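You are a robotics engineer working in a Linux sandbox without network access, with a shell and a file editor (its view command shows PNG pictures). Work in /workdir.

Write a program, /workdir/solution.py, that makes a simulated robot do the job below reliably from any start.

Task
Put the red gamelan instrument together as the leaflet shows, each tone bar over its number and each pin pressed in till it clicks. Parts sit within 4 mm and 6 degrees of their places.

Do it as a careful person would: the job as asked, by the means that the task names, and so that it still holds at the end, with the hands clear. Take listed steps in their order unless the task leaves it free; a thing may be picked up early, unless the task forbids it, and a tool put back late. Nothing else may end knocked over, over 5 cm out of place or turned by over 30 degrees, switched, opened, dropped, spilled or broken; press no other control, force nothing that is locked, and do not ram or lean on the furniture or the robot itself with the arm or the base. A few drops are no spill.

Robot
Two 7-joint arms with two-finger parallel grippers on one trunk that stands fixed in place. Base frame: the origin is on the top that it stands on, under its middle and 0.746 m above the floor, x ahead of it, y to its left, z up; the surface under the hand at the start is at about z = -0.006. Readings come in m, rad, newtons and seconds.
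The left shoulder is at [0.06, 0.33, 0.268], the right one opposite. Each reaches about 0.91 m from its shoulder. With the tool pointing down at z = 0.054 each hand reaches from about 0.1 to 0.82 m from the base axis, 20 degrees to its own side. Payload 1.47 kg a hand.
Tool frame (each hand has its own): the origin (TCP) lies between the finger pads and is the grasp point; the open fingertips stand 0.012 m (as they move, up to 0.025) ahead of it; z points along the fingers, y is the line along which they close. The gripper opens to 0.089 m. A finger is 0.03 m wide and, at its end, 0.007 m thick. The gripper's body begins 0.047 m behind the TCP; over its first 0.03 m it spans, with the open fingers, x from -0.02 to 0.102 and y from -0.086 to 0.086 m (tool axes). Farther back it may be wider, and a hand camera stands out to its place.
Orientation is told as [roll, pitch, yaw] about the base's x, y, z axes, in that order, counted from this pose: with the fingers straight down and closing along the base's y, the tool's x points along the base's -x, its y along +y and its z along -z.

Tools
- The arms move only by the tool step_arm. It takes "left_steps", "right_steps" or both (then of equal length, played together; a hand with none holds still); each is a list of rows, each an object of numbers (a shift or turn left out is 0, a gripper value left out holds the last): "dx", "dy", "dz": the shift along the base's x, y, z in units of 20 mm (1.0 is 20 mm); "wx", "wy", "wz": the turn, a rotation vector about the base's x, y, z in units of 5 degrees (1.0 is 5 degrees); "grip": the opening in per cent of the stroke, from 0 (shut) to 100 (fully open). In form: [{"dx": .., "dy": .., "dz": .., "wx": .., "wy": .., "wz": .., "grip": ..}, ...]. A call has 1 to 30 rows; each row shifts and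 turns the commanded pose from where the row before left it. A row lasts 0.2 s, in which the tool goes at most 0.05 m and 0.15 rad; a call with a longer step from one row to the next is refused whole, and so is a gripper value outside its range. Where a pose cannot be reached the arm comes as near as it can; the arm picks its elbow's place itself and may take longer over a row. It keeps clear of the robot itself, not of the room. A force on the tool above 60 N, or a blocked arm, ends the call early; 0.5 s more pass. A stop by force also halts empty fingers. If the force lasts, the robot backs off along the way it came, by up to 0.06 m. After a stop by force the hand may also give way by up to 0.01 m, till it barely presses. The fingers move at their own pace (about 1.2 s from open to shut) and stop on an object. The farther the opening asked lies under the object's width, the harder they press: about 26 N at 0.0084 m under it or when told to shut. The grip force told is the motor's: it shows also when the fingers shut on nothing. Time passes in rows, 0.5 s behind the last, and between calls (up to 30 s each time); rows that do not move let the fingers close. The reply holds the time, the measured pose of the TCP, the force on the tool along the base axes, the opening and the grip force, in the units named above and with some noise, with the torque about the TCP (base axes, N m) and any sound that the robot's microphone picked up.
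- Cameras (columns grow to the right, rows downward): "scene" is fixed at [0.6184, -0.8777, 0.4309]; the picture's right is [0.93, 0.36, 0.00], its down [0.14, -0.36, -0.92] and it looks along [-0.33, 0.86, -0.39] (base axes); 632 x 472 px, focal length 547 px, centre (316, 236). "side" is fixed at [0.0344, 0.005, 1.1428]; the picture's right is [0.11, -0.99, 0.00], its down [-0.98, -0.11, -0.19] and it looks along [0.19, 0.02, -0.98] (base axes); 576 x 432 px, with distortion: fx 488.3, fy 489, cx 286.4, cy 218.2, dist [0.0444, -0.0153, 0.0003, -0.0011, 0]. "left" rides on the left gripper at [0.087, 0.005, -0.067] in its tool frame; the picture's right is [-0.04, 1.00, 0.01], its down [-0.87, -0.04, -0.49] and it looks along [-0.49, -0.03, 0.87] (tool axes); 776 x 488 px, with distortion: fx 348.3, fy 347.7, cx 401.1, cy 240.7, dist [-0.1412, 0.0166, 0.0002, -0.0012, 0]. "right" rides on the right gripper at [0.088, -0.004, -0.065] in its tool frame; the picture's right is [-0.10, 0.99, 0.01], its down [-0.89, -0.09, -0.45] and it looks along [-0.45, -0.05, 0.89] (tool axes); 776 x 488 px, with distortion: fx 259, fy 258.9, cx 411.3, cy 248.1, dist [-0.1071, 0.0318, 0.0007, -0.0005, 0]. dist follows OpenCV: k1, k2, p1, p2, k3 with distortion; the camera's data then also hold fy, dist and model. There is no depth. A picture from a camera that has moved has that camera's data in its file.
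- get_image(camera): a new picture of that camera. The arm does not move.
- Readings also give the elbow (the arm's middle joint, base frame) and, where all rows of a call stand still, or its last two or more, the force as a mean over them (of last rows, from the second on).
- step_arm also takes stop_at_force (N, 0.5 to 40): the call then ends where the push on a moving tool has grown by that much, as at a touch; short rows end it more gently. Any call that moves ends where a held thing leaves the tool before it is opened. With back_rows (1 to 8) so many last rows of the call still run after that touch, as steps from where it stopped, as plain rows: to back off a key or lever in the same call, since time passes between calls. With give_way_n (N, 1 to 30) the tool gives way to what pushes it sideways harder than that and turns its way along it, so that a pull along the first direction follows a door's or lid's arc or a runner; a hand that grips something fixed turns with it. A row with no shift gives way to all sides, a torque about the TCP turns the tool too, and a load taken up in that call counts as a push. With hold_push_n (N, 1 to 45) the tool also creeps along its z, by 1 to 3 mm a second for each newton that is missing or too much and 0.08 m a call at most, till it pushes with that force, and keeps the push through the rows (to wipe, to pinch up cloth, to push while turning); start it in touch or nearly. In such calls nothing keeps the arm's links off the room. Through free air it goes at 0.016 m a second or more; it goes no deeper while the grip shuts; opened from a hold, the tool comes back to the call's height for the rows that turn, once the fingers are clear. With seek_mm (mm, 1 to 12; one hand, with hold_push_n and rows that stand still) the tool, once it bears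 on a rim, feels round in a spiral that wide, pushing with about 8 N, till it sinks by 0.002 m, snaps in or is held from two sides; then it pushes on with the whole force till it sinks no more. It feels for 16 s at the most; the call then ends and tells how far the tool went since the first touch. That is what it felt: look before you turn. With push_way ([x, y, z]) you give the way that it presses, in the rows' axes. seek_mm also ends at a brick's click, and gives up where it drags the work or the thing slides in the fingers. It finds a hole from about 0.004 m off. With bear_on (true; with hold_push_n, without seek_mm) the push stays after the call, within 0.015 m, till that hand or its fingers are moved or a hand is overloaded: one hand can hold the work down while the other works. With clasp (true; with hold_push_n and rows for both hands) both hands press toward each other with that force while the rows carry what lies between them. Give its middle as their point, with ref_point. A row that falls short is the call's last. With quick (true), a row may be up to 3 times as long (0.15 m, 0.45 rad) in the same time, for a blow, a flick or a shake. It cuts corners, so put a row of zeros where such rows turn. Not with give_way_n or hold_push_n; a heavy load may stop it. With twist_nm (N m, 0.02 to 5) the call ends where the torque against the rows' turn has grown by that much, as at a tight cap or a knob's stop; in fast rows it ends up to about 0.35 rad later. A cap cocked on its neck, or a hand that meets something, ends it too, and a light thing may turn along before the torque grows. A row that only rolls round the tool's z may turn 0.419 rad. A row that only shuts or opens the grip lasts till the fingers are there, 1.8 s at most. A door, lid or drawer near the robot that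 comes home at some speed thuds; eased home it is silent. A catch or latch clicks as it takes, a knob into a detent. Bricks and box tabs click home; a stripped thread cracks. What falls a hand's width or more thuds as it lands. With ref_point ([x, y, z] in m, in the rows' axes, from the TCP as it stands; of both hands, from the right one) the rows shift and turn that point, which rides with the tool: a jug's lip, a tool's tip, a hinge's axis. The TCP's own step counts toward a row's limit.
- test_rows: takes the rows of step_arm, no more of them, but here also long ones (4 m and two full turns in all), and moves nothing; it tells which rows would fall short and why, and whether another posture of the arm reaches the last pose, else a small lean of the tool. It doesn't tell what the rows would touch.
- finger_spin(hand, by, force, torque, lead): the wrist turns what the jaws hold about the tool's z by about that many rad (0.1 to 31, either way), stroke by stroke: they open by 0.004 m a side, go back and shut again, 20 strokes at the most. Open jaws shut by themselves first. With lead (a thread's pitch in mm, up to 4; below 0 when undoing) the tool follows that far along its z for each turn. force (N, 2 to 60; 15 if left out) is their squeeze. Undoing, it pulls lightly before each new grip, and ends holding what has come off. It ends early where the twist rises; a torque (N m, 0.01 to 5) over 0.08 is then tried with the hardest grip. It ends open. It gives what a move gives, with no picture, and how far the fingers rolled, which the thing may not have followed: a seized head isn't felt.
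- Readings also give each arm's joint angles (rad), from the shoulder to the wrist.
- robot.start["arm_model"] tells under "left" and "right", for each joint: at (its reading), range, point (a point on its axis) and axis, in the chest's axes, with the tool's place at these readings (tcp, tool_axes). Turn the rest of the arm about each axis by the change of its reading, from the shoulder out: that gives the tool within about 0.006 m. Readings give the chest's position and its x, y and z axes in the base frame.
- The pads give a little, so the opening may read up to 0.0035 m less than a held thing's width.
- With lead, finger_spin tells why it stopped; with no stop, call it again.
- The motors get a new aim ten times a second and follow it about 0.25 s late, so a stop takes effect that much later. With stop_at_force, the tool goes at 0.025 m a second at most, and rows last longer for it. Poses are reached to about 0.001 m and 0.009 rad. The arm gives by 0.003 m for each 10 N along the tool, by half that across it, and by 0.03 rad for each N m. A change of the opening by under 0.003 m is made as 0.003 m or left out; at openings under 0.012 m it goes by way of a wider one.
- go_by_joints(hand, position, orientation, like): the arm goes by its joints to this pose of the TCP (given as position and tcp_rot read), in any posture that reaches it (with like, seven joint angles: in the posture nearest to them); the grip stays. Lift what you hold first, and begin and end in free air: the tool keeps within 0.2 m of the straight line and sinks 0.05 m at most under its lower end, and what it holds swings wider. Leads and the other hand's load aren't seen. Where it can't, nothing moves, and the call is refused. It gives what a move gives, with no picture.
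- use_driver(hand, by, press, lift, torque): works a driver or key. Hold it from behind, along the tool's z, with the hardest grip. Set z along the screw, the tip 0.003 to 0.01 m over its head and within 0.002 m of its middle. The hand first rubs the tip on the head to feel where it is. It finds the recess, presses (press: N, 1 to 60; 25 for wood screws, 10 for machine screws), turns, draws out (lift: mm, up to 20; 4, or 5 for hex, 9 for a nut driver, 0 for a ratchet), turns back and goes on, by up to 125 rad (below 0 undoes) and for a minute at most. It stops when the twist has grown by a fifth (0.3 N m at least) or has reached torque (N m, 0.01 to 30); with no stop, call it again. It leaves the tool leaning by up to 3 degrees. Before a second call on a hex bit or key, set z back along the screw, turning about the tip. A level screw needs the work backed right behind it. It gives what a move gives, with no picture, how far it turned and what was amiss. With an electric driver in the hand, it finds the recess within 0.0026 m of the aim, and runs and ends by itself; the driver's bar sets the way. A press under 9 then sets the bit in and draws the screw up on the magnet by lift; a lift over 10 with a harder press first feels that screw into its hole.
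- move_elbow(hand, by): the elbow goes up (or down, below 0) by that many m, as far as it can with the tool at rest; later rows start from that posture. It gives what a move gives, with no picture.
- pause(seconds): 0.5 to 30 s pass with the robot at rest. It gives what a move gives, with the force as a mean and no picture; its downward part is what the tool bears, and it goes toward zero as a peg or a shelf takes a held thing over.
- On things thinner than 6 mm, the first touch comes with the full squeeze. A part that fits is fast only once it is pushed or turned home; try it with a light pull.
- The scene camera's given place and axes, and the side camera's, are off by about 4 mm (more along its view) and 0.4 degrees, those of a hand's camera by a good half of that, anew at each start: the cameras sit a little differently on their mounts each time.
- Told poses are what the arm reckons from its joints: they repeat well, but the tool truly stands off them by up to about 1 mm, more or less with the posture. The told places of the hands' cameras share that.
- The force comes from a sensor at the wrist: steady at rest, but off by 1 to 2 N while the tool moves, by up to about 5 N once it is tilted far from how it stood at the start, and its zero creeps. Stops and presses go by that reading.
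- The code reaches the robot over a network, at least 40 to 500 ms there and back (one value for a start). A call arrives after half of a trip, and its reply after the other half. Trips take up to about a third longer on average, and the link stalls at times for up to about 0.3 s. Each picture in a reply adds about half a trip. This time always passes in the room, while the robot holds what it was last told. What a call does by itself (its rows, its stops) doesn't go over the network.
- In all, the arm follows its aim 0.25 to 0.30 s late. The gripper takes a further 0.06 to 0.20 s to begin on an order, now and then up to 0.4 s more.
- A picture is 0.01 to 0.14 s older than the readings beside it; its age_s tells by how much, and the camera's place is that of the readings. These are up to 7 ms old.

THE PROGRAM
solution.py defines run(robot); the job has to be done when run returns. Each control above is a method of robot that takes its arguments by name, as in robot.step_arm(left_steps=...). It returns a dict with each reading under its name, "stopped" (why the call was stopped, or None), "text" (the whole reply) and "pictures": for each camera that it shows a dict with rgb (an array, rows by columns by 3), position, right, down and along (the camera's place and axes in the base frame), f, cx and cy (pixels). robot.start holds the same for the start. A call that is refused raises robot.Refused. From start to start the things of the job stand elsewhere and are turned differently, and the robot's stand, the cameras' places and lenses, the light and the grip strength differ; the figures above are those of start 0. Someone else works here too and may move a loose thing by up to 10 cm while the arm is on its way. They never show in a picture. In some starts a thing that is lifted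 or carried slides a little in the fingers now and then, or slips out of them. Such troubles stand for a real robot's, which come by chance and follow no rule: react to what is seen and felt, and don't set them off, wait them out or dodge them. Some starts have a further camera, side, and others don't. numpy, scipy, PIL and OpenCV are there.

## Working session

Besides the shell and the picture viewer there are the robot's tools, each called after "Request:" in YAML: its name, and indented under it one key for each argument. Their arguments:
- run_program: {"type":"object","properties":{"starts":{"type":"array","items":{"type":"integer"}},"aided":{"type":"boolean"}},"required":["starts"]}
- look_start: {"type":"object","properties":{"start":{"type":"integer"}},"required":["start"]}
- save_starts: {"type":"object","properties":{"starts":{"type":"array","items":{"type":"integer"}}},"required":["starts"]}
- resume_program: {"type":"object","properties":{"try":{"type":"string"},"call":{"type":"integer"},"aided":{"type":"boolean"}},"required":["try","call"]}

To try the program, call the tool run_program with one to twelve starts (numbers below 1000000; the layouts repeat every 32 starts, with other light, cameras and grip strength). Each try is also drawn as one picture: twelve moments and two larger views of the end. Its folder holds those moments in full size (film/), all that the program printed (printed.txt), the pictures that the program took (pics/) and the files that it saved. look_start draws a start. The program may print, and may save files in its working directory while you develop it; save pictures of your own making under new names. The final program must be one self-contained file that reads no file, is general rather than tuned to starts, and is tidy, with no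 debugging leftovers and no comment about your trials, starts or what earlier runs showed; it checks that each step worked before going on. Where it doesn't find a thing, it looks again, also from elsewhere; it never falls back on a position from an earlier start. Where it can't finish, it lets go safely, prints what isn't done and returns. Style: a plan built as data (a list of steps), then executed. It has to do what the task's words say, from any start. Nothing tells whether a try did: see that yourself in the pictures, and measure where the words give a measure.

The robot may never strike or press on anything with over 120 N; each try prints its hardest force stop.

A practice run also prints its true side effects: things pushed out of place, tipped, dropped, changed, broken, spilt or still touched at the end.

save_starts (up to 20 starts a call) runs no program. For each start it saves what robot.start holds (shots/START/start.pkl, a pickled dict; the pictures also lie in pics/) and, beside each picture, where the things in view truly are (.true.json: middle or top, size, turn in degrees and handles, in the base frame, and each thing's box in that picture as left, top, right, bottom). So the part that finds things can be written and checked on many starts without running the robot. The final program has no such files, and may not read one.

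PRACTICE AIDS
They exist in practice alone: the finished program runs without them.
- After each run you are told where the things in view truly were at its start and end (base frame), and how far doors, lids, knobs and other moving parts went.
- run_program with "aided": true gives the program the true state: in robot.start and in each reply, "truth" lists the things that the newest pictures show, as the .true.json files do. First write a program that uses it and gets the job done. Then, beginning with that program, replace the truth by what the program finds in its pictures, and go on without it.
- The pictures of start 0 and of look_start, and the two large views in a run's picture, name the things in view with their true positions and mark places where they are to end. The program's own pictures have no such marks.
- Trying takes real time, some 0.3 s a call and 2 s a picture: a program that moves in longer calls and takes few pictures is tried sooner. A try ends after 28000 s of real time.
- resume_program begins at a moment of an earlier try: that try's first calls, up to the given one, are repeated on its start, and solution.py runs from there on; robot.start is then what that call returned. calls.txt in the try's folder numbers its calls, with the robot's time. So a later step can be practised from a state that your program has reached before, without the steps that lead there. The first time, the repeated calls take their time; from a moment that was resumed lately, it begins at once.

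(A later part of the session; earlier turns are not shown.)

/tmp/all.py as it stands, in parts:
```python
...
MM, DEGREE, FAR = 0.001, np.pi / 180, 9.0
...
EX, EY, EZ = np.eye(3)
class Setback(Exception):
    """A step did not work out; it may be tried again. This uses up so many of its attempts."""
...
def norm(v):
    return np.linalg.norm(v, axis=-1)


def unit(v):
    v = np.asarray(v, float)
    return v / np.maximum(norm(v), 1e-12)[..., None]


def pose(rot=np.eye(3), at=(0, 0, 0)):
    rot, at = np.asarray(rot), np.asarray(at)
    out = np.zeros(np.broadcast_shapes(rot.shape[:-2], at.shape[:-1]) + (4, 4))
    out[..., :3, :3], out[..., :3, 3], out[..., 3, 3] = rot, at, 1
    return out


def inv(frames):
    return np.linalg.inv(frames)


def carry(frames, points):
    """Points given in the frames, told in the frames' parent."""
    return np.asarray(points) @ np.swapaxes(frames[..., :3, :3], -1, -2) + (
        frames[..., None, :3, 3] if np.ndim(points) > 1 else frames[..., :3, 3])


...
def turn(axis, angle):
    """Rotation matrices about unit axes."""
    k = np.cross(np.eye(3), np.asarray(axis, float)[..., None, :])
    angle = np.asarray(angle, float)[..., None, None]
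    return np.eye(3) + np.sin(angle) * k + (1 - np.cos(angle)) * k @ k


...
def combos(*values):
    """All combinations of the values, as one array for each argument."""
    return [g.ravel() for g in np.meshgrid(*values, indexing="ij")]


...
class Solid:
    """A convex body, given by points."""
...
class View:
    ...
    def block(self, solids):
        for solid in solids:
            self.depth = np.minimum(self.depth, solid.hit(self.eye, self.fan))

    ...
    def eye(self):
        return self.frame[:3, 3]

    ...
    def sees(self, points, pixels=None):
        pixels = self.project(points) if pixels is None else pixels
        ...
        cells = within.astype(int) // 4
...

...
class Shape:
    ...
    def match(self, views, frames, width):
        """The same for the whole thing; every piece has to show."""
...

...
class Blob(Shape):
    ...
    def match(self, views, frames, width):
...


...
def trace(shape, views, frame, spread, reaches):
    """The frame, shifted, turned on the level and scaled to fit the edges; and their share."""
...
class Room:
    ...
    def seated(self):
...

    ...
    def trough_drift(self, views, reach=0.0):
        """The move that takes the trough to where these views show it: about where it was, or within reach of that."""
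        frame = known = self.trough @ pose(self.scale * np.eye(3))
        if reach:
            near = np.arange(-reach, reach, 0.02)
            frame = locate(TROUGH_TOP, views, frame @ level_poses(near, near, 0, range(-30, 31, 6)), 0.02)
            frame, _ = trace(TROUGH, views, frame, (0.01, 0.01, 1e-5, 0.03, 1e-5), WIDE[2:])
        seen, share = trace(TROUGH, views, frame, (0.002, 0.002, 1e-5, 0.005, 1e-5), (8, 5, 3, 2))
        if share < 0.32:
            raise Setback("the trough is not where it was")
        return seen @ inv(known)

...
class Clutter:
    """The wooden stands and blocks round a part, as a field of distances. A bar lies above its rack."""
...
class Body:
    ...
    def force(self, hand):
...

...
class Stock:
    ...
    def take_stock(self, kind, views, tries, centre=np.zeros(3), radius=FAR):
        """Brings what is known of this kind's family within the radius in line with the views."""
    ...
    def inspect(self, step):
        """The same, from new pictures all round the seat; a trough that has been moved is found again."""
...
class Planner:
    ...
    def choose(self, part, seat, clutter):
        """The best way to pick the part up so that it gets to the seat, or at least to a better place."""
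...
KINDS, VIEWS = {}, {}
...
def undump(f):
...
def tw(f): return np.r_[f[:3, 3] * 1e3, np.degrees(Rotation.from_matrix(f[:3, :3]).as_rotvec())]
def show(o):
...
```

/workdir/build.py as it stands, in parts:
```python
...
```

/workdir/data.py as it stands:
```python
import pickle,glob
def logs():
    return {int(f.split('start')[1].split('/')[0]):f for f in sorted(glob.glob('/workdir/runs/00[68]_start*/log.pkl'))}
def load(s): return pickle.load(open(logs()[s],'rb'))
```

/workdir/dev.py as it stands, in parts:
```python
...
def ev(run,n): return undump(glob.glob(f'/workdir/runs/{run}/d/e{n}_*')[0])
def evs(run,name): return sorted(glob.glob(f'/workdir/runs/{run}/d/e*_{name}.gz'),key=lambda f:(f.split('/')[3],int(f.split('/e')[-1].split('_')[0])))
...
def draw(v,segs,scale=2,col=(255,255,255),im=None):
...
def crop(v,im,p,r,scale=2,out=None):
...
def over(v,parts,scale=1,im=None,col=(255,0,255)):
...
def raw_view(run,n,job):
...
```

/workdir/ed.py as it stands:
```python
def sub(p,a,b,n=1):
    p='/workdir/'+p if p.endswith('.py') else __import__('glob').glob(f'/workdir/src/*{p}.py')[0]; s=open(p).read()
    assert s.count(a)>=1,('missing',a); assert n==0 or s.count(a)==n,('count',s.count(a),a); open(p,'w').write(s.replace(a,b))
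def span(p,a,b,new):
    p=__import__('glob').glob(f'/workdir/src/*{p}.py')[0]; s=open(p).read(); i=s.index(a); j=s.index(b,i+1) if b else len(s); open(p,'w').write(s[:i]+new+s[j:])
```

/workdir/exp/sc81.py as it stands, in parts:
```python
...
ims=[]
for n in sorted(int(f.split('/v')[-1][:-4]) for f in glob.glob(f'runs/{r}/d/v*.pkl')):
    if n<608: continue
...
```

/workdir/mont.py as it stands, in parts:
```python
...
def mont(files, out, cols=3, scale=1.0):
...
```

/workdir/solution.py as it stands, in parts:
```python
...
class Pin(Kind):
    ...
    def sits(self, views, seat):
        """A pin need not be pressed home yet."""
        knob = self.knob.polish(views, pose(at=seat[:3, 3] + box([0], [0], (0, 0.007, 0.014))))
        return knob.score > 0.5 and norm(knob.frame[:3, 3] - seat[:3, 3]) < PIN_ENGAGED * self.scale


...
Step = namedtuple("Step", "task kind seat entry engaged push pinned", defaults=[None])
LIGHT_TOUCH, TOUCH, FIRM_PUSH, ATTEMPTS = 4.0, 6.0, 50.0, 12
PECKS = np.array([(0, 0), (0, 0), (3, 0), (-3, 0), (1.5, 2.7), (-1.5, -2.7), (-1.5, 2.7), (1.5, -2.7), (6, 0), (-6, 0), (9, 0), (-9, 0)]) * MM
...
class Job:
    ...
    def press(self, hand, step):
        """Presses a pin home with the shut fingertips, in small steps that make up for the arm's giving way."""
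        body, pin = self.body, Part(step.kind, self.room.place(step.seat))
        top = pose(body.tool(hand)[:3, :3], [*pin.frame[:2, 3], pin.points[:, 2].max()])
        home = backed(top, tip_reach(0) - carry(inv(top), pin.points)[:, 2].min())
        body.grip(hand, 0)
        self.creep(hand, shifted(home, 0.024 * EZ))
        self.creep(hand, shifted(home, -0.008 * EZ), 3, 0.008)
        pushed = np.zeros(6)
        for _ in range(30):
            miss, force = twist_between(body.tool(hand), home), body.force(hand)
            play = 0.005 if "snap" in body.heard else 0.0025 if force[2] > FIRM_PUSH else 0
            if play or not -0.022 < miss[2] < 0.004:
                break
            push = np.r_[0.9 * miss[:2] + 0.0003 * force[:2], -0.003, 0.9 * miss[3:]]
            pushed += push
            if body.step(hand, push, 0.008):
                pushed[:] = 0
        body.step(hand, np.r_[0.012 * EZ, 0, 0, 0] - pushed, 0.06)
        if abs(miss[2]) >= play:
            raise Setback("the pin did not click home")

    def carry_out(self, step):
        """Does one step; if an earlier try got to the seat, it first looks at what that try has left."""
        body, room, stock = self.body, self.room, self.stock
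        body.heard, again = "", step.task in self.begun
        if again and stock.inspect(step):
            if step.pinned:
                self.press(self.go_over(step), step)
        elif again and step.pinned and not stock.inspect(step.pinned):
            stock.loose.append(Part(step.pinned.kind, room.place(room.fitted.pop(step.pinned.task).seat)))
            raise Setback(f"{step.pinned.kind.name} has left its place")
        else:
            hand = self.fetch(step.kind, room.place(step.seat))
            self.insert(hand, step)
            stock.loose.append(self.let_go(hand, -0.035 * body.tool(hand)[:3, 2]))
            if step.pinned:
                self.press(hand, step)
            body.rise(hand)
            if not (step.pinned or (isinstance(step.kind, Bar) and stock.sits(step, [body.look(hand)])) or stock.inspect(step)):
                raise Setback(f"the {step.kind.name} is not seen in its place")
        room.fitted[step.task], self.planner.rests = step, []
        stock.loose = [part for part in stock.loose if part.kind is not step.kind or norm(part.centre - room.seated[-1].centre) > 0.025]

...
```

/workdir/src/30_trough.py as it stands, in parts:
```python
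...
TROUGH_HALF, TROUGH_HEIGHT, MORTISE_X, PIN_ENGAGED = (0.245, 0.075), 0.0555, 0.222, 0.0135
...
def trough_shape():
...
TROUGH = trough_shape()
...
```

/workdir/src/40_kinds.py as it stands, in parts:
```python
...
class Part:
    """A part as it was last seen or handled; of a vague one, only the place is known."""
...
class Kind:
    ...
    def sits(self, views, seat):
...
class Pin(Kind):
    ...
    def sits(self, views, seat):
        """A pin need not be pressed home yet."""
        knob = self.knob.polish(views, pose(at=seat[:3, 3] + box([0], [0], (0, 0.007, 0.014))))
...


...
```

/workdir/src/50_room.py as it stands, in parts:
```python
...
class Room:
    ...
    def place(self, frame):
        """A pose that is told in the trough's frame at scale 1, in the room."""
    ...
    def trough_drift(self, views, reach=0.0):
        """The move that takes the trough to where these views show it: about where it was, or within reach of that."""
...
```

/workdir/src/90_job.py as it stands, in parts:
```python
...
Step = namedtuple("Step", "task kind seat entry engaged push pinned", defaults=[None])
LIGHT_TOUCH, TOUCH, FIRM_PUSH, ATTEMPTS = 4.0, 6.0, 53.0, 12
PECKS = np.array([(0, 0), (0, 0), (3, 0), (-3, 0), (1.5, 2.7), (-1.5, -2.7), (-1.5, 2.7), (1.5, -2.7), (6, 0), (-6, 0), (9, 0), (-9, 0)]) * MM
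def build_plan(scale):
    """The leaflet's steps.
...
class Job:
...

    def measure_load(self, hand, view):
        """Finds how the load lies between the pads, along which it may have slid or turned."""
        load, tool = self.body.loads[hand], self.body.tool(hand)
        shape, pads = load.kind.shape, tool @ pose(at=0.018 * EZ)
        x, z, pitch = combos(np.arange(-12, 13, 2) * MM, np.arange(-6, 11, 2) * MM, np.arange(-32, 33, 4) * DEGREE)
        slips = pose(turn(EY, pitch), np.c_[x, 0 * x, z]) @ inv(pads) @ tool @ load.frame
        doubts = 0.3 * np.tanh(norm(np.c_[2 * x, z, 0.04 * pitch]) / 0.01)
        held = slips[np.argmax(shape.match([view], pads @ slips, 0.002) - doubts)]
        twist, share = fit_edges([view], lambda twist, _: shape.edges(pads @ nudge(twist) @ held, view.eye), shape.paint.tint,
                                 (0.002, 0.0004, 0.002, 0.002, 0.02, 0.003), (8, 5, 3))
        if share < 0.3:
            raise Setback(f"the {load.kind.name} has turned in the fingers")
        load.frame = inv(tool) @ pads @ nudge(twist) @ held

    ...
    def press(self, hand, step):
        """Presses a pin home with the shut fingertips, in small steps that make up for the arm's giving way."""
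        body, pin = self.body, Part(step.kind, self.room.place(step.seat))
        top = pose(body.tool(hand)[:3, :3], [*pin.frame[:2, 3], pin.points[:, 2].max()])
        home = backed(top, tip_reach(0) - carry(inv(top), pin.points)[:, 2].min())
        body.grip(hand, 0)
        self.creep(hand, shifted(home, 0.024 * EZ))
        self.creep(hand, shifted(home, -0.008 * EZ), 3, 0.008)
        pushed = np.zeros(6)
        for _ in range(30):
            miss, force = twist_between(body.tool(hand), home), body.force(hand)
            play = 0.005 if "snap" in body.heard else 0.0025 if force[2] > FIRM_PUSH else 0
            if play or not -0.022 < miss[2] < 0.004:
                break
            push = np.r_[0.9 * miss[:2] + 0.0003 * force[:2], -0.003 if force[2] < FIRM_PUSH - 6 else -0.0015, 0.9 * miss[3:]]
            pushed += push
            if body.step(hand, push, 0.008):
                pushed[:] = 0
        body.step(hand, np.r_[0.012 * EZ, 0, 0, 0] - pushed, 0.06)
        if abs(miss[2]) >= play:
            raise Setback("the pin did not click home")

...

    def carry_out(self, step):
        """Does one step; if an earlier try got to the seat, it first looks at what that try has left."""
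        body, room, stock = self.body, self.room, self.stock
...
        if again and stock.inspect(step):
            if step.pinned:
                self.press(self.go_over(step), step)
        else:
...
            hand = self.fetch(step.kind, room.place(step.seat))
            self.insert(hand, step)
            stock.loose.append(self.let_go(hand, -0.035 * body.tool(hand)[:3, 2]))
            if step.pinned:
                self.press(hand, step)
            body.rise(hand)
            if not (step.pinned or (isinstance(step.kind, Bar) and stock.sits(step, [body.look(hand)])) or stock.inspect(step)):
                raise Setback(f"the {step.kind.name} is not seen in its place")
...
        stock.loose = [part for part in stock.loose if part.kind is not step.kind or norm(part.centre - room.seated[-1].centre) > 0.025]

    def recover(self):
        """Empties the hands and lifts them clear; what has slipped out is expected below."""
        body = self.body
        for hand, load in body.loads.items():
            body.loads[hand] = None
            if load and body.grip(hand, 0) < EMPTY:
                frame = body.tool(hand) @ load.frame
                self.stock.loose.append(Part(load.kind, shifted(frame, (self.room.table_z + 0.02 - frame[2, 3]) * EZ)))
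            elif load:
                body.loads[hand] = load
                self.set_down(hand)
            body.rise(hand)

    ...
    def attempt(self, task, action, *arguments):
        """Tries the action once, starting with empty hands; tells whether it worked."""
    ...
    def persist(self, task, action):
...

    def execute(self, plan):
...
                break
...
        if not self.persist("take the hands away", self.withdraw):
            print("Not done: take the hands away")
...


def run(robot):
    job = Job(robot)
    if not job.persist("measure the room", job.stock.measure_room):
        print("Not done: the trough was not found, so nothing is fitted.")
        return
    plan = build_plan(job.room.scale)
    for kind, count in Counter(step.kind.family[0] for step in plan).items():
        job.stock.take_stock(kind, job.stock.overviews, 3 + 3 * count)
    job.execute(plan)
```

```bash
cd /workdir && for f in runs/02[4-7]_start*/log.txt; do awk '/>> /{s=$4} /snap/{print s}' $f; done | sort | uniq -c; for f in runs/02[67]_start*/log.txt; do awk '/>> /{s=$4} /snap/{printf "%s ", last} /F \[/{match($0,/F \[[^]]*\]/); x=substr($0,RSTART,RLENGTH-1); n=split(x,a," "); last=int(a[n])} END{print FILENAME}' $f; done | sed 's/runs.//; s/.log.txt//' | paste - - 
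cat > /tmp/e.py <<'EOF'
from ed import *
sub('kinds','''        return knob.score > 0.5 and norm(knob.frame[:3, 3] - seat[:3, 3]) < PIN_ENGAGED * self.scale
''','''        miss = knob.frame[:3, 3] - seat[:3, 3]
        return knob.score > 0.25 and norm(miss[:2]) < 0.005 and abs(miss[2]) < PIN_ENGAGED * self.scale
''')
sub('job','4.0, 6.0, 50.0, 12','4.0, 6.0, 53.0, 12')
sub('job','''0.0003 * force[:2], -0.003, 0.9''','''0.0003 * force[:2], -0.003 if force[2] < FIRM_PUSH - 6 else -0.0015, 0.9''')
sub('job','''        body.heard, again = "", step.task in self.begun
''','''        again = step.task in self.begun
''')
sub('job','''        elif again and step.pinned and not stock.inspect(step.pinned):
            stock.loose.append(Part(step.pinned.kind, room.place(room.fitted.pop(step.pinned.task).seat)))
            raise Setback(f"{step.pinned.kind.name} has left its place")
        else:
''','''        else:
            if again and step.pinned:
                self.review([step.pinned])
''')
sub('job','''room.fitted[step.task], self.planner.rests = step, []''','''room.fitted[step.task], self.planner.rests, body.heard = step, [], ""''')
sub('job','''    def carry_out(self, step):
''','''    def review(self, steps):
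        """Looks again at steps that are done; a part that has left its place has to be fitted anew."""
        for step in steps:
            if not self.stock.inspect(step):
                self.stock.loose.append(Part(step.kind, self.room.place(self.room.fitted.pop(step.task).seat)))
                raise Setback(f"the {step.kind.name} has left its place")

    def carry_out(self, step):
''')
span('job','''    def execute(self, plan):''','''

def run(robot):''','''    def execute(self, plan):
        """Takes the steps in their order, as far as it gets, and at last looks again at the parts that no pin holds."""
        unpinned, finished = [step for step in plan if isinstance(step.kind, (Scroll, Mallet))], False
        while not finished:
            to_do = [(step.task, self.carry_out, step) for step in plan if step.task not in self.room.fitted]
            to_do.append(("check the finished instrument", self.review, unpinned))
            if self.attempts[to_do[0][0]] >= ATTEMPTS:
                break
            finished = self.attempt(*to_do[0]) and len(to_do) == 1
        if not self.persist("take the hands away", self.withdraw):
            print("Not done: take the hands away")
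        print("The instrument is complete." if finished else "Not done: " + "; ".join(task for task, *_ in to_do))
''')
EOF
PYTHONPATH=. python3 /tmp/e.py; cat > exp/sc81c.py <<'EOF'
from dev import *
for e in (129,134):
    c=ev('027_start81',e); job=c['job']; plan=build_plan(job.room.scale); print(job.stock.sits(plan[14],c['args'][1]), job.stock.sits(plan[15],c['args'][1]))
c=ev('027_start81',121); job=c['job']; V=c['args'][1]; room=ev('027_start81',120)['job'].room
F=room.trough@pose(room.scale*np.eye(3))
for v in V: print(tw(inv(room.trough)@room.trough_drift([v])@room.trough))
mont([crop(v,draw(v,carry(F,TROUGH.segments),2),carry(F,np.array([0.19,0,0])),0.12,2,400) for v in V],'v/a.png',3)
EOF
./py exp/sc81c.py; cat src/30_trough.py | sed -n 6,38p; grep -n "^def trace" -A12 src/50_room.py; grep -h follow_trough runs/02[4-7]*/log.txt | sed 's/.*-> \[//' | awk '{if ($1*$1+$2*$2>0.1) print}'
```

```text
      8 insert
    208 press
9 8 1 7 6 6 026_start64	14 12 14 12 13 13 14 026_start65
17 13 14 14 18 17 14 026_start66	14 18 12 026_start67
0 0 4 6 8 7 9 026_start68	14 12 15 13 12 12 13 026_start69
5 12 12 11 35 9 5 026_start70	19 16 17 20 19 15 17 026_start71
14 17 16 14 18 16 13 026_start73	14 11 8 6 10 11 026_start74
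11 12 11 13 12 11 12 026_start77	11 10 10 9 11 25 12 026_start91
11 12 12 9 6 10 15 027_start106	13 9 10 5 13 10 10 027_start78
15 14 18 15 16 14 15 027_start79	19 19 19 18 18 16 22 027_start81
16 8 10 9 7 10 9 027_start82	15 22 22 19 50 027_start83
11 15 16 13 17 14 6 027_start96	17 15 20 19 20 18 16 027_start99
True True
False False
[-2.271 -0.225  0.     0.     0.     0.018]
[ 0.678 -0.311  0.     0.     0.     0.003]
[-3.047  0.79   0.     0.     0.     0.012]
TROUGH_HALF, TROUGH_HEIGHT, MORTISE_X, PIN_ENGAGED = (0.245, 0.075), 0.0555, 0.222, 0.0135
BAR_X = (np.arange(7) - 3) * 0.058
BAR_HOLE_Y = np.linspace(0.054, 0.033, 7)


def trough_shape():
    pits = [rectangle(0.1997, 0.0138, 0.02)]
    pits += [rectangle(0.009, 0.0141, 0.005) + [x, 0, 0] for x in (-MORTISE_X, MORTISE_X)]
    pits += [rectangle(0.0027, 0.0027, 0.003) + [x, -y, 0] for x, y in zip(BAR_X, BAR_HOLE_Y)]
    rope = rectangle(0.196, 0.0031, 0.018) + [0, 0, 0.0037]
    ropes = [rope + side * (0.0335 - 0.0604 * rope[..., :1]) * EY for side in (1, -1)]
    return Shape([(rectangle(*TROUGH_HALF, 0.015), Paint(2 * RED), 0.02, 0, False),
                  (np.concatenate(pits), Paint(-2 * RED), 0.003, 0, False),
                  (np.concatenate(ropes), Paint(2 * GREEN), 0.003, 0, False)])


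TROUGH = trough_shape()
TROUGH_TOP = Shape([(rectangle(*TROUGH_HALF, 0.04), Paint(RED - GREEN), 0.015, 0, False),
                    (rectangle(*TROUGH_HALF, 0.04), Paint(RED), 0.015, 0, False)])
LEAFLET = Shape([(rectangle(0.21, 0.151, 0.03) + 0.151 * EY, Paint(RED + 0.5 * BLUE), 0.008, 0, False)])
LEAFLET_SLOPE = 60 * DEGREE
PAPER = np.array([0.043, 0.017, -0.06])
TABLE_HALF = (0.425, 0.65)
TABLE = Shape([(rectangle(*TABLE_HALF, 0.04), Paint((-3, 1.5, 1.5)), 0.03, 0, False)])


def trough_boxes():
    """The trough's body, its front shelf, the two cradles and the posts."""
    return ([box((-0.245, 0.245), (-0.075, 0.075), (-0.07, 0)), box((-0.085, 0.085), (-0.127, 0), (-0.07, -0.042))]
            + [box((x - 0.005, x + 0.005), (-0.121, -0.095), (-0.07, -0.014)) for x in (-0.035, 0.035)]
            + [box((-0.003, 0.003), (-0.003, 0.003), (0, 0.023)) + [x, y, 0] for x, y in zip(BAR_X, BAR_HOLE_Y)])


22:def trace(shape, views, frame, spread, reaches):
23-    """The frame, shifted, turned on the level and scaled to fit the edges; and their share."""
24-    def moved(params):
25-        return pose(turn(EZ, params[3]) @ frame[:3, :3] * (1 + params[4]), frame[:3, 3] + params[:3])
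26-
27-    params, share = fit_edges(views, lambda params, _: carry(moved(params), shape.segments), shape.paint.tint, spread, reaches)
28-    return moved(params), share
29-
30-
31-class Room:
32-    """The furniture, and the trough with what is fitted to it. Till they are measured, narrow bounds hold."""
33-
34-    def __init__(self):
 0.  -1.3 -0.   0.   0.   0.2] (0.0s)
 2.6 -0.2 -0.   0.   0.  -0. ] (0.0s)
-2.8  0.2 -0.   0.   0.   0. ] (0.0s)
 3.8  0.1 -0.   0.   0.  -0. ] (0.0s)
-3.4  0.  -0.   0.   0.   0.1] (0.0s)
-2.4  0.2  0.   0.   0.   0. ] (0.0s)
 2.3 -0.3 -0.   0.   0.  -0. ] (0.0s)
 4.   0.4 -0.   0.   0.  -0. ] (0.0s)
-3.6 -0.2 -0.   0.   0.  -0. ] (0.0s)
 1.6 -1.8  0.   0.   0.  -0.2] (0.0s)
-0.7  2.3  0.   0.   0.   0.3] (0.0s)
-3.4  0.2 -0.   0.   0.   0. ] (0.0s)
 3.9 -0.8 -0.   0.   0.   0.1] (0.0s)
```

View /workdir/v/a.png

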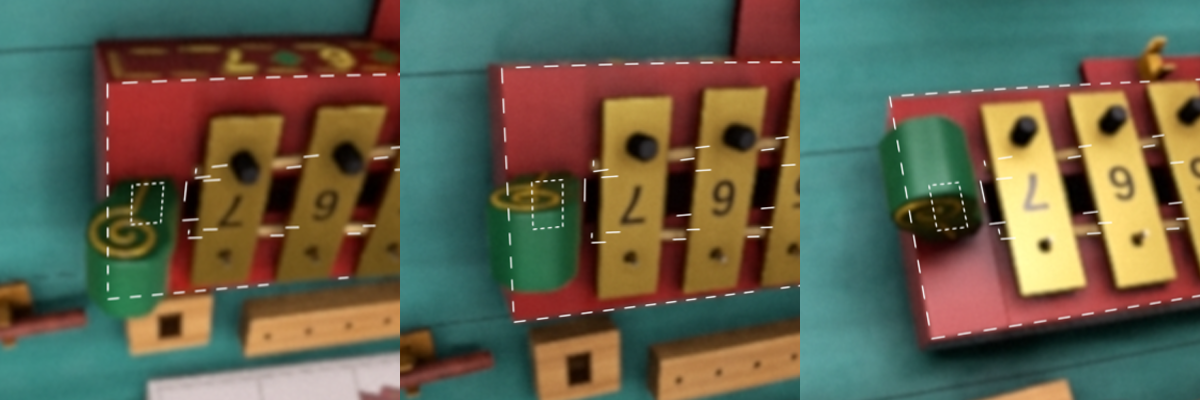

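```bash
cd /workdir && cat > exp/dr.py <<'EOF'
from dev import *
import copy
np.set_printoptions(precision=1)
A,B,M=[],[],[]
for d in sorted(glob.glob('runs/02[4-7]_start*')):
  r=d[5:]; E=evs(r,'sits'); T0=undump(E[0])['job'].room.trough
  for f in E[7:]:
    VIEWS.clear(); c=undump(f); step,views=c['args']; room=c['job'].room; room.trough=T0
    if step.kind.name not in('scroll','mallet'): continue
    a=tw(inv(T0)@room.trough_drift(views)@T0)
    W=[copy.copy(v) for v in views]
    for v in W: v.block([Solid(Part(step.kind,room.place(step.seat)).corners)])
    b=tw(inv(T0)@room.trough_drift(W)@T0)
    if step.kind.name=='mallet': M.append((a[0],b[0]))
    else: A.append(a[0]); B.append(b[0])
    if max(abs(a[0]),abs(b[0]))>1.4: print(r,step.task,a[[0,1,5]],b[[0,1,5]])
print(len(A),np.std(A),np.std(B),np.std(M,0),np.mean(M,0))
EOF
./py exp/dr.py
```

```text
Traceback (most recent call last):
  File "/workdir/exp/dr.py", line 10, in <module>
    a=tw(inv(T0)@room.trough_drift(views)@T0)
                 ~~~~~~~~~~~~~~~~~^^^^^^^
  File "/tmp/all.py", line 1112, in trough_drift
    raise Setback("the trough is not where it was")
dev.Setback: the trough is not where it was
```

```bash
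cd /workdir && grep -n "not where it was\|trough has moved" runs/02[3-7]*/log.txt | cut -c1-140 | head; cat > exp/dr.py <<'EOF'
from dev import *
import copy
np.set_printoptions(precision=1)
A,B,M,S=[],[],[],[]
def dr(room,views):
    known=room.trough@pose(room.scale*np.eye(3)); seen,share=trace(TROUGH,views,known,(0.002,0.002,1e-5,0.005,1e-5),(8,5,3,2))
    return tw(inv(room.trough)@seen@inv(known)@room.trough),share
for d in sorted(glob.glob('runs/02[4-7]_start*')):
  r=d[5:]; E=evs(r,'sits'); T0=undump(E[0])['job'].room.trough
  for f in E[7:]:
    VIEWS.clear(); c=undump(f); step,views=c['args']; room=c['job'].room; room.trough=T0
    if step.kind.name not in('scroll','mallet'): continue
    a,sa=dr(room,views)
    W=[copy.copy(v) for v in views]
    for v in W: v.block([Solid(Part(step.kind,room.place(step.seat)).corners)])
    b,sb=dr(room,W); S.append((sa,sb))
    if step.kind.name=='mallet': M.append((a[0],b[0]))
    else: A.append(a[0]); B.append(b[0])
    if max(abs(a[0]),abs(b[0]))>1.4 or sb<0.4: print(r,step.task,a[[0,1,5]],b[[0,1,5]],round(sa,2),round(sb,2))
print(len(A),np.std(A),np.std(B),np.std(M,0),np.mean(M,0),np.percentile(S,[0,10,50],axis=0).T.round(2).tolist())
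EOF
./py exp/dr.py
```

```text
runs/024_start45/log.txt:733:[682 1220s] !! trough_drift  the trough is not where it was
runs/024_start45/log.txt:734:[682 1220s] !! insert e122 the trough is not where it was
runs/024_start45/log.txt:735:[682 1220s] !! carry_out e118 the trough is not where it was
runs/024_start45/log.txt:889:[824 1430s] !! trough_drift  the trough is not where it was
runs/024_start45/log.txt:890:[824 1430s] !! insert e141 the trough is not where it was
runs/024_start45/log.txt:891:[824 1430s] !! carry_out e136 the trough is not where it was
runs/024_start45/log.txt:932:[862 1500s] !! trough_drift  the trough is not where it was
runs/024_start45/log.txt:933:[862 1500s] !! insert e148 the trough is not where it was
runs/024_start45/log.txt:934:[862 1500s] !! carry_out e143 the trough is not where it was
026_start68 fit the left scroll [ 2.7 -0.2 -0. ] [ 0.1 -0.2 -0.1] 0.55 0.68
026_start70 fit the left scroll [ 3.8 -0.  -0. ] [-0.1 -0.  -0.1] 0.46 0.59
026_start73 fit the right scroll [-2.4  0.2  0. ] [0.  0.  0.1] 0.64 0.91
027_start106 lay the mallet in its cradles [ 4.   0.4 -0. ] [ 4.   0.4 -0. ] 0.7 0.7
027_start79 fit the right scroll [ 1.6 -1.8 -0.2] [ 0.8 -1.8 -0.2] 0.44 0.52
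027_start81 fit the right scroll [-3.7  0.2  0. ] [0.8 0.3 0. ] 0.41 0.58
56 0.919094635627932 0.2813935576525922 [0.8 0.8] [0.2 0.2] [[0.31, 0.49, 0.64], [0.52, 0.66, 0.78]]
```

```bash
cd /workdir && grep -n "sits e.*mallet" runs/027_start106/log.txt | cut -c1-90; cat > exp/dr2.py <<'EOF'
from dev import *
r='027_start106'; E=evs(r,'sits'); T0=undump(E[0])['job'].room.trough
VIEWS.clear(); c=undump(E[-2]); V=c['args'][1]; room=c['job'].room; room.trough=T0
F=room.trough@pose(room.scale*np.eye(3))
for v in V: print(tw(inv(room.trough)@room.trough_drift([v])@room.trough))
mont([crop(v,draw(v,carry(F,TROUGH.segments),3),carry(F,np.array([x,0,0])),0.12,3,330) for x in (-0.22,0.22) for v in V],'v/a.png',3)
EOF
./py exp/dr2.py
```

```text
748:[694 1368s] sits e125 lay the mallet in its cradles -> False (0.1s)
757:[700 1374s] sits e127 lay the mallet in its cradles -> True (0.1s)
[ 3.645  0.451 -0.     0.     0.    -0.025]
[-0.842  0.406 -0.     0.     0.     0.042]
[ 0.699  0.121 -0.     0.     0.     0.03 ]
```

View /workdir/v/a.png

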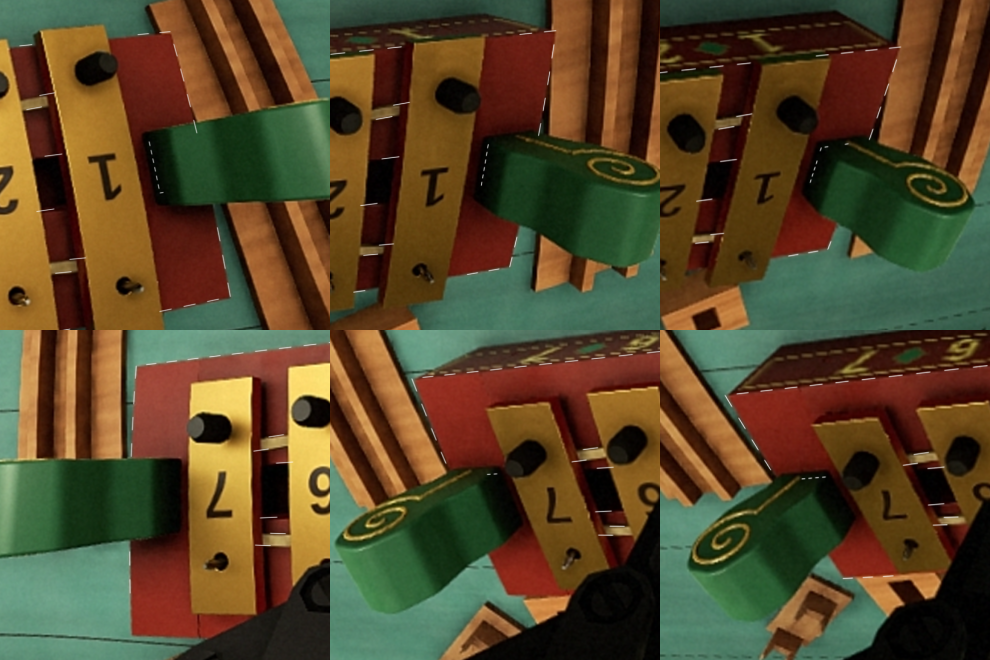

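```bash
cd /workdir && cat > exp/dr.py <<'EOF'
from dev import *
import copy
np.set_printoptions(precision=2)
src=open('src/30_trough.py').read(); src=src[src.index('def trough_shape'):src.index('TROUGH = ')]
exec(src.replace('for x in (-MORTISE_X, MORTISE_X)','for x in ()')); BARE=trough_shape()
R={}
def dr(room,views,S):
    known=room.trough@pose(room.scale*np.eye(3)); seen,share=trace(S,views,known,(0.002,0.002,1e-5,0.005,1e-5),(8,5,3,2))
    return [*tw(inv(room.trough)@seen@inv(known)@room.trough)[:2],share]
for d in sorted(glob.glob('runs/02[4-7]_start*')):
  r=d[5:]; E=evs(r,'sits'); T0=undump(E[0])['job'].room.trough
  for f in E[7:]+evs(r,'measure_load'):
    VIEWS.clear(); c=undump(f); step,views=c['args']; room=c['job'].room; room.trough=T0
    if isinstance(step,str): name='bar'; W=views=[views]
    else:
        name=step.kind.name
        if name not in('scroll','mallet'): continue
        W=[copy.copy(v) for v in views]
        for v in W: v.block([Solid(Part(step.kind,room.place(step.seat)).corners)])
    R.setdefault(name,[]).append([dr(room,views,TROUGH),dr(room,views,BARE),dr(room,W,BARE)])
for k,v in R.items():
    v=np.array(v); print(k,len(v),'std x',v[...,0].std(0),'max x',np.abs(v[...,0]).max(0),'max y',np.abs(v[...,1]).max(0),'min share',v[...,2].min(0))
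EOF
./py exp/dr.py
```

```text
scroll 56 std x [0.92 0.28 0.28] max x [3.83 0.84 0.75] max y [1.85 1.8  1.77] min share [0.31 0.46 0.52]
mallet 39 std x [0.76 0.45 0.45] max x [3.98 1.22 1.22] max y [1.36 1.36 1.36] min share [0.67 0.71 0.71]
bar 229 std x [0.44 0.44 0.44] max x [1.32 1.62 1.62] max y [1.72 1.84 1.84] min share [0.49 0.32 0.32]
```

```bash
cd /workdir && cat > /tmp/e.py <<'EOF'
from ed import *
sub('trough','def trough_shape():','def trough_shape(*mortises):')
sub('trough','for x in (-MORTISE_X, MORTISE_X)]','for x in mortises]')
sub('trough','TROUGH = trough_shape()','TROUGH, PLAIN_TROUGH = trough_shape(-MORTISE_X, MORTISE_X), trough_shape()')
sub('room','''        """The move that takes the trough to where these views show it: about where it was, or within reach of that."""
''','''        """The move that takes the trough to where these views show it: about where it was, or within reach of that.

        Several views can do without the mortises, which the scrolls may cover.
        """
        shape = TROUGH if len(views) == 1 else PLAIN_TROUGH
''')
sub('room','''frame, _ = trace(TROUGH, views, frame, (0.01, 0.01, 1e-5, 0.03''','''frame, _ = trace(shape, views, frame, (0.01, 0.01, 1e-5, 0.03''')
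sub('room','''seen, share = trace(TROUGH, views''','''seen, share = trace(shape, views''')
span('job','''    def review(self, steps):''','''    def carry_out(''','''    def tick_off(self, step):
        self.room.fitted[step.task], self.planner.rests, self.body.heard = step, [], ""
        self.stock.loose = [part for part in self.stock.loose
                            if part.kind is not step.kind or norm(part.centre - self.room.seated[-1].centre) > 0.025]

    def review(self, steps):
        """Looks again at steps that are done; a part that has left its place has to be fitted anew."""
        for step in steps:
            del self.room.fitted[step.task]
            self.stock.loose.append(Part(step.kind, self.room.place(step.seat)))
            if not self.stock.inspect(step):
                raise Setback(f"the {step.kind.name} has left its place")
            self.tick_off(step)

''')
span('job','''        room.fitted[step.task], self.planner.rests, body.heard''','''
    def recover(''','''        self.tick_off(step)
''')
EOF
PYTHONPATH=. python3 /tmp/e.py; sed -n '/    def carry_out/,$p' src/90_job.py; cat > exp/sc81c.py <<'EOF'
from dev import *
for ns in ((714,716,718),(736,738,740)):
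    c=ev('027_start81',134); job=c['job']; plan=build_plan(job.room.scale); st=plan[14]; del job.room.fitted[st.task]
    V=[raw_view('027_start81',n,job) for n in ns]
    for v in V: v.block(job.room.screens)
    print(job.stock.sits(st,V)); P=Part(st.kind,job.room.place(st.seat)); job.stock.loose.append(P)
    f=job.stock.take_stock(st.kind,V,4,P.centre,0.07); print(show(f),tw(inv(P.frame)@f[0].frame))
    print(show(job.planner.choose(f[0],P.frame,Clutter(job.room,f[0],V))))
EOF
./py exp/sc81c.py
```

```text
    def carry_out(self, step):
        """Does one step; if an earlier try got to the seat, it first looks at what that try has left."""
        body, room, stock = self.body, self.room, self.stock
        again = step.task in self.begun
        if again and stock.inspect(step):
            if step.pinned:
                self.press(self.go_over(step), step)
        else:
            if again and step.pinned:
                self.review([step.pinned])
            hand = self.fetch(step.kind, room.place(step.seat))
            self.insert(hand, step)
            stock.loose.append(self.let_go(hand, -0.035 * body.tool(hand)[:3, 2]))
            if step.pinned:
                self.press(hand, step)
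            body.rise(hand)
            if not (step.pinned or (isinstance(step.kind, Bar) and stock.sits(step, [body.look(hand)])) or stock.inspect(step)):
                raise Setback(f"the {step.kind.name} is not seen in its place")
        self.tick_off(step)

    def recover(self):
        """Empties the hands and lifts them clear; what has slipped out is expected below."""
        body = self.body
        for hand, load in body.loads.items():
            body.loads[hand] = None
            if load and body.grip(hand, 0) < EMPTY:
                frame = body.tool(hand) @ load.frame
                self.stock.loose.append(Part(load.kind, shifted(frame, (self.room.table_z + 0.02 - frame[2, 3]) * EZ)))
            elif load:
                body.loads[hand] = load
                self.set_down(hand)
            body.rise(hand)

    def withdraw(self):
        for hand in HANDS:
            self.body.park(hand)

    def attempt(self, task, action, *arguments):
        """Tries the action once, starting with empty hands; tells whether it worked."""
        try:
            self.recover()
            action(*arguments)
        except Setback as setback:
            print(f"Trying to {task}: {setback}")
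            self.attempts[task] += setback.attempts
            return False
        return True

    def persist(self, task, action):
        return any(self.attempt(task, action) for _ in range(ATTEMPTS))

    def execute(self, plan):
        """Takes the steps in their order, as far as it gets, and at last looks again at the parts that no pin holds."""
        unpinned, finished = [step for step in plan if isinstance(step.kind, (Scroll, Mallet))], False
        while not finished:
            to_do = [(step.task, self.carry_out, step) for step in plan if step.task not in self.room.fitted]
            to_do.append(("check the finished instrument", self.review, unpinned))
            if self.attempts[to_do[0][0]] >= ATTEMPTS:
                break
            finished = self.attempt(*to_do[0]) and len(to_do) == 1
        if not self.persist("take the hands away", self.withdraw):
            print("Not done: take the hands away")
        print("The instrument is complete." if finished else "Not done: " + "; ".join(task for task, *_ in to_do))


def run(robot):
    job = Job(robot)
    if not job.persist("measure the room", job.stock.measure_room):
        print("Not done: the trough was not found, so nothing is fitted.")
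        return
    plan = build_plan(job.room.scale)
    for kind, count in Counter(step.kind.family[0] for step in plan).items():
        job.stock.take_stock(kind, job.stock.overviews, 3 + 3 * count)
    job.execute(plan)
False
<scroll [318.721  59.361  68.125] 0.57> [-3.265 -2.559 -1.255 -0.    -2.    -0.   ]
Way(2.0 left use 0 c 0.0 w 40 o 52)
False
<scroll [318.015  55.315  56.973] 0.31> [  0.7   -13.711  -0.544  -0.     -0.138  -0.   ]
Way(0.4 left use 0 c 0.0 w 40 o 52)
```

```bash
cd /workdir && cat > exp/sc81d.py <<'EOF'
from dev import *
np.set_printoptions(precision=1); ims=[]
c=ev('027_start81',110); job=c['job']; plan=build_plan(job.room.scale); st=plan[14]; S=job.room.place(st.seat)
for ns in ((609,611,613),(639,641,643),(702,704,706),(708,710,712),(714,716,718),(736,738,740)):
    V=[raw_view('027_start81',n,job) for n in ns]
    x,y,a=combos(np.arange(-10,6,1)*MM,np.arange(-3,16,1)*MM,np.arange(-4,30,2)*DEGREE); F=S@pose(turn(EZ,a),np.c_[x,y,0*x])
    s=st.kind.shape.match(V,F,0.002); k=s.argmax(); print(ns,x[k]*1e3,y[k]*1e3,round(a[k]/DEGREE),s[k].round(2),st.kind.shape.match(V,S,0.002).round(2))
    v=V[1]; ims.append(crop(v,over(v,[Part(st.kind,S)],3),carry(S,np.array([-0.01,0.03,0])),0.14 if ns[0]>700 else 0.07,3,330))
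mont(ims,'v/a.png',3)
EOF
./py exp/sc81d.py
```

```text
(609, 611, 613) 0.0 -1.0 2 0.64 0.46
(639, 641, 643) -1.0 1.0 0 0.63 0.38
(702, 704, 706) -3.0 -1.0 0 0.55 0.25
(708, 710, 712) -3.0 -1.0 0 0.68 0.33
(714, 716, 718) -4.0 -2.0 -2 0.61 0.33
(736, 738, 740) -5.0 11.0 12 0.52 0.23
```

View /workdir/v/a.png

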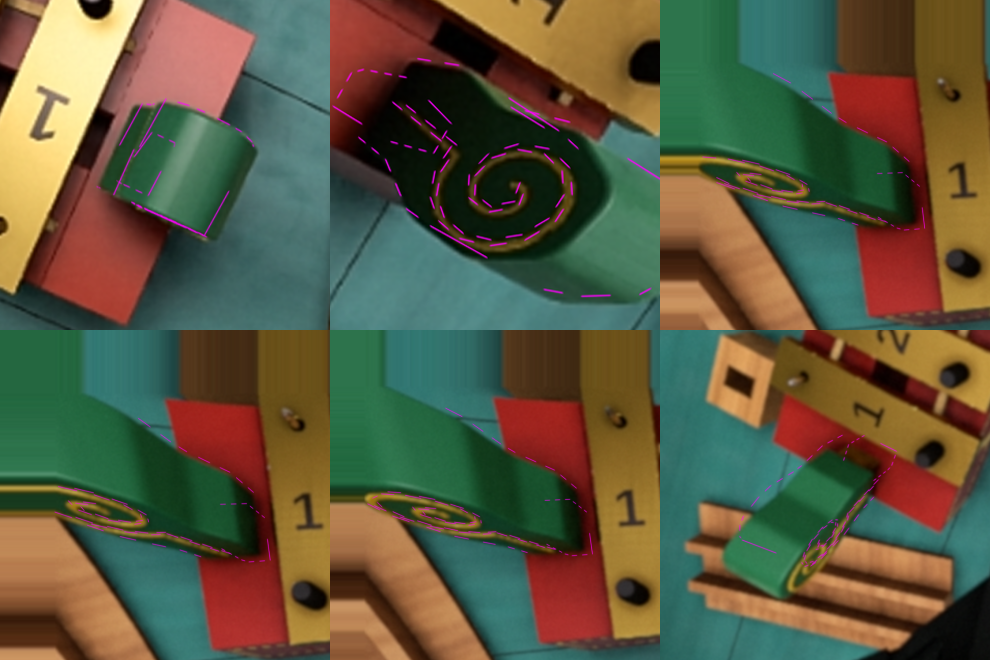

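```bash
cd /workdir && tail -4 runs/027_start81/calls.txt | cut -c1-100; python3 build.py until=2800 resume=runs/027_start81/d/e134_sits.gz
```

```text
738 1415.6 s step_arm
739 1415.7 s get_image
740 1417.1 s go_by_joints
741 1420.1 s go_by_joints
2199 lines
```

Request:
resume_program:
  try: "027_start81"
  call: 740

```text
start 81: the program ran to its end; ended at 1472 s after 29 calls; force stops 0; side effects: none; picture: runs/028_start81/film.png
truly, at the start (base frame, m): saron trough middle [0.316, -0.177, 0.029], turned -84.0 degrees; tone bar middle [0.225, 0.182, 0.014], turned -156.0 degrees; tone bar middle [0.36, 0.248, 0.014], turned -156.0 degrees; tone bar middle [0.343, -0.579, 0.015], turned 161.0 degrees; tone bar middle [0.282, 0.216, 0.014], turned 34.0 degrees; tone bar middle [0.422, 0.286, 0.014], turned 9.0 degrees; tone bar middle [0.412, -0.594, 0.015], turned -14.0 degrees; tone bar middle [0.265, -0.549, 0.015], turned 5.0 degrees; end scroll middle [0.573, 0.13, 0.01], turned 165.0 degrees; end scroll middle [0.172, -0.286, 0.01], turned -168.0 degrees; wooden mallet middle [0.499, -0.506, 0.019], turned -79.0 degrees; bar pin middle [0.534, -0.114, -0.002], turned 91.0 degrees; bar pin middle [0.475, -0.09, 0.021], turned -84.0 degrees; bar pin middle [0.437, -0.116, -0.002], turned 151.0 degrees; bar pin middle [0.534, -0.149, -0.002], turned 144.0 degrees; bar pin middle [0.421, -0.44, -0.002], turned 17.0 degrees
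truly, at the end (base frame, m): saron trough middle [0.316, -0.177, 0.029], turned -84.0 degrees; tone bar middle [0.325, -0.004, 0.053], turned -85.0 degrees; tone bar middle [0.33, -0.061, 0.053], turned -84.0 degrees; tone bar middle [0.335, -0.118, 0.053], turned -84.0 degrees; tone bar middle [0.342, -0.175, 0.053], turned -84.0 degrees; tone bar middle [0.346, -0.232, 0.053], turned -84.0 degrees; tone bar middle [0.352, -0.289, 0.053], turned -84.0 degrees; tone bar middle [0.358, -0.346, 0.053], turned -84.0 degrees; end scroll middle [0.363, -0.407, 0.071], turned -85.0 degrees; end scroll middle [0.318, 0.058, 0.071], turned 95.0 degrees; wooden mallet middle [0.233, -0.178, 0.025], turned -84.0 degrees; bar pin middle [0.271, -0.008, 0.05], turned 89.0 degrees; bar pin middle [0.307, -0.236, 0.054], turned -94.0 degrees; bar pin middle [0.324, -0.35, 0.05], turned 141.0 degrees; bar pin middle [0.28, -0.065, 0.05], turned 110.0 degrees; bar pin middle [0.315, -0.293, 0.05], turned 110.0 degrees
The instrument is complete.
real 1411 cpu 9 sim 1472 calls 769 MB 288
```

```bash
cd /workdir && grep -v "  \. \|follow_t" runs/028_start81/log.txt | cut -c1-120; grep -n "heard" runs/028_start81/log.txt runs/027_start81/log.txt | cut -c1-150; cat > exp/sc81e.py <<'EOF'
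from dev import *
ims=[]
c=ev('027_start81',134); job=c['job']; plan=build_plan(job.room.scale)
for r,lo in (('027_start81',700),('028_start81',0)):
  for n in sorted(int(f.split('/v')[-1][:-4]) for f in glob.glob(f'runs/{r}/d/v*.pkl')):
    if n<lo: continue
    v=raw_view(r,n,job); P=[Part(s.kind,job.room.place(s.seat)) for s in plan[10:13]]
    if v.sees(P[1].points).mean()>0.9 and unit(v.eye-P[1].centre)[2]<0.93:
        im=crop(v,over(v,P,3),P[1].centre+0.01*EZ,0.03,3,150); cv2.putText(im,r[:3]+' '+str(n),(2,12),0,0.4,(0,255,255)); ims.append(im)
mont(ims[:32],'v/a.png',8)
EOF
./py exp/sc81e.py
```

```text
[0 0s] /workdir/runs/028_start81
[741 1430s] >> carry_out e1 lay the mallet in its cradles
[747 1436s] trough_drift  0 -> [ 0.2  0.3 -0.   0.   0.  -0. ] (0.0s)
[747 1436s] trough_drift   -> [ 0.2  0.3 -0.   0.   0.  -0. ] (0.0s)
[747 1436s] sits e2 lay the mallet in its cradles -> True (0.1s)
[754 1448s] trough_drift  0 -> [-0.5  0.  -0.   0.   0.  -0.1] (0.0s)
[754 1448s] trough_drift   -> [-0.5  0.  -0.   0.   0.  -0.1] (0.0s)
[754 1448s] seen_near   -> [-0.9 -0.1 -0.   0.  -0.1  0. ] (0.2s)
[754 1448s] sits e3 fit the left scroll -> True (0.3s)
[760 1456s] trough_drift  0 -> [-0.4  1.  -0.   0.   0.  -0.1] (0.0s)
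[760 1456s] trough_drift   -> [-0.4  1.  -0.   0.   0.  -0.1] (0.0s)
[760 1456s] seen_near   -> [-0.4  0.1  0.4  0.   0.1 -0. ] (0.2s)
[760 1456s] sits e4 fit the right scroll -> True (0.3s)
[767 1467s] trough_drift  0 -> [ 0.  0. -0.  0.  0. -0.] (0.0s)
[767 1467s] trough_drift   -> [ 0.  0. -0.  0.  0. -0.] (0.0s)
[767 1467s] sits e5 lay the mallet in its cradles -> True (0.1s)
runs/027_start81/log.txt:282:[263 519s]    . r st [-0.7 -0.2 -3. ] p [270.8  -8.   99. ] F [ 0.3 -0.4 18.3] w 0.0 heard: snap
runs/027_start81/log.txt:331:[308 600s]    . l st [-0.6  0.2 -3. ] p [280.1 -65.   99.1] F [ 0.9 -0.5 17.8] w 0.0 heard: snap
runs/027_start81/log.txt:390:[362 698s]    . l st [-0.  1. -3.] p [ 288.8 -121.9   99.2] F [ 0.9  0.1 19.6] w 0.0 heard: snap
runs/027_start81/log.txt:440:[408 782s]    . r st [-0.8 -0.4 -3. ] p [ 297.5 -179.    99.8] F [ 0.5 -0.7 17.2] w 0.0 heard: snap
runs/027_start81/log.txt:476:[441 842s]    . r st [-1.1 -0.1 -3. ] p [ 306.2 -235.8   99.2] F [-0.6 -0.7 16.5] w 0.0 heard: snap
runs/027_start81/log.txt:526:[487 923s]    . l st [-0.4 -0.1 -3. ] p [ 315.7 -292.9  100.3] F [ 0.6  0.3 16.2] w 0.0 heard: snap
runs/027_start81/log.txt:613:[570 1098s]    . r st [-1.2 -0.1 -3. ] p [ 324.5 -349.6   98.9] F [ 0.  -0.3 19.9] w 0.0 heard: snap
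```

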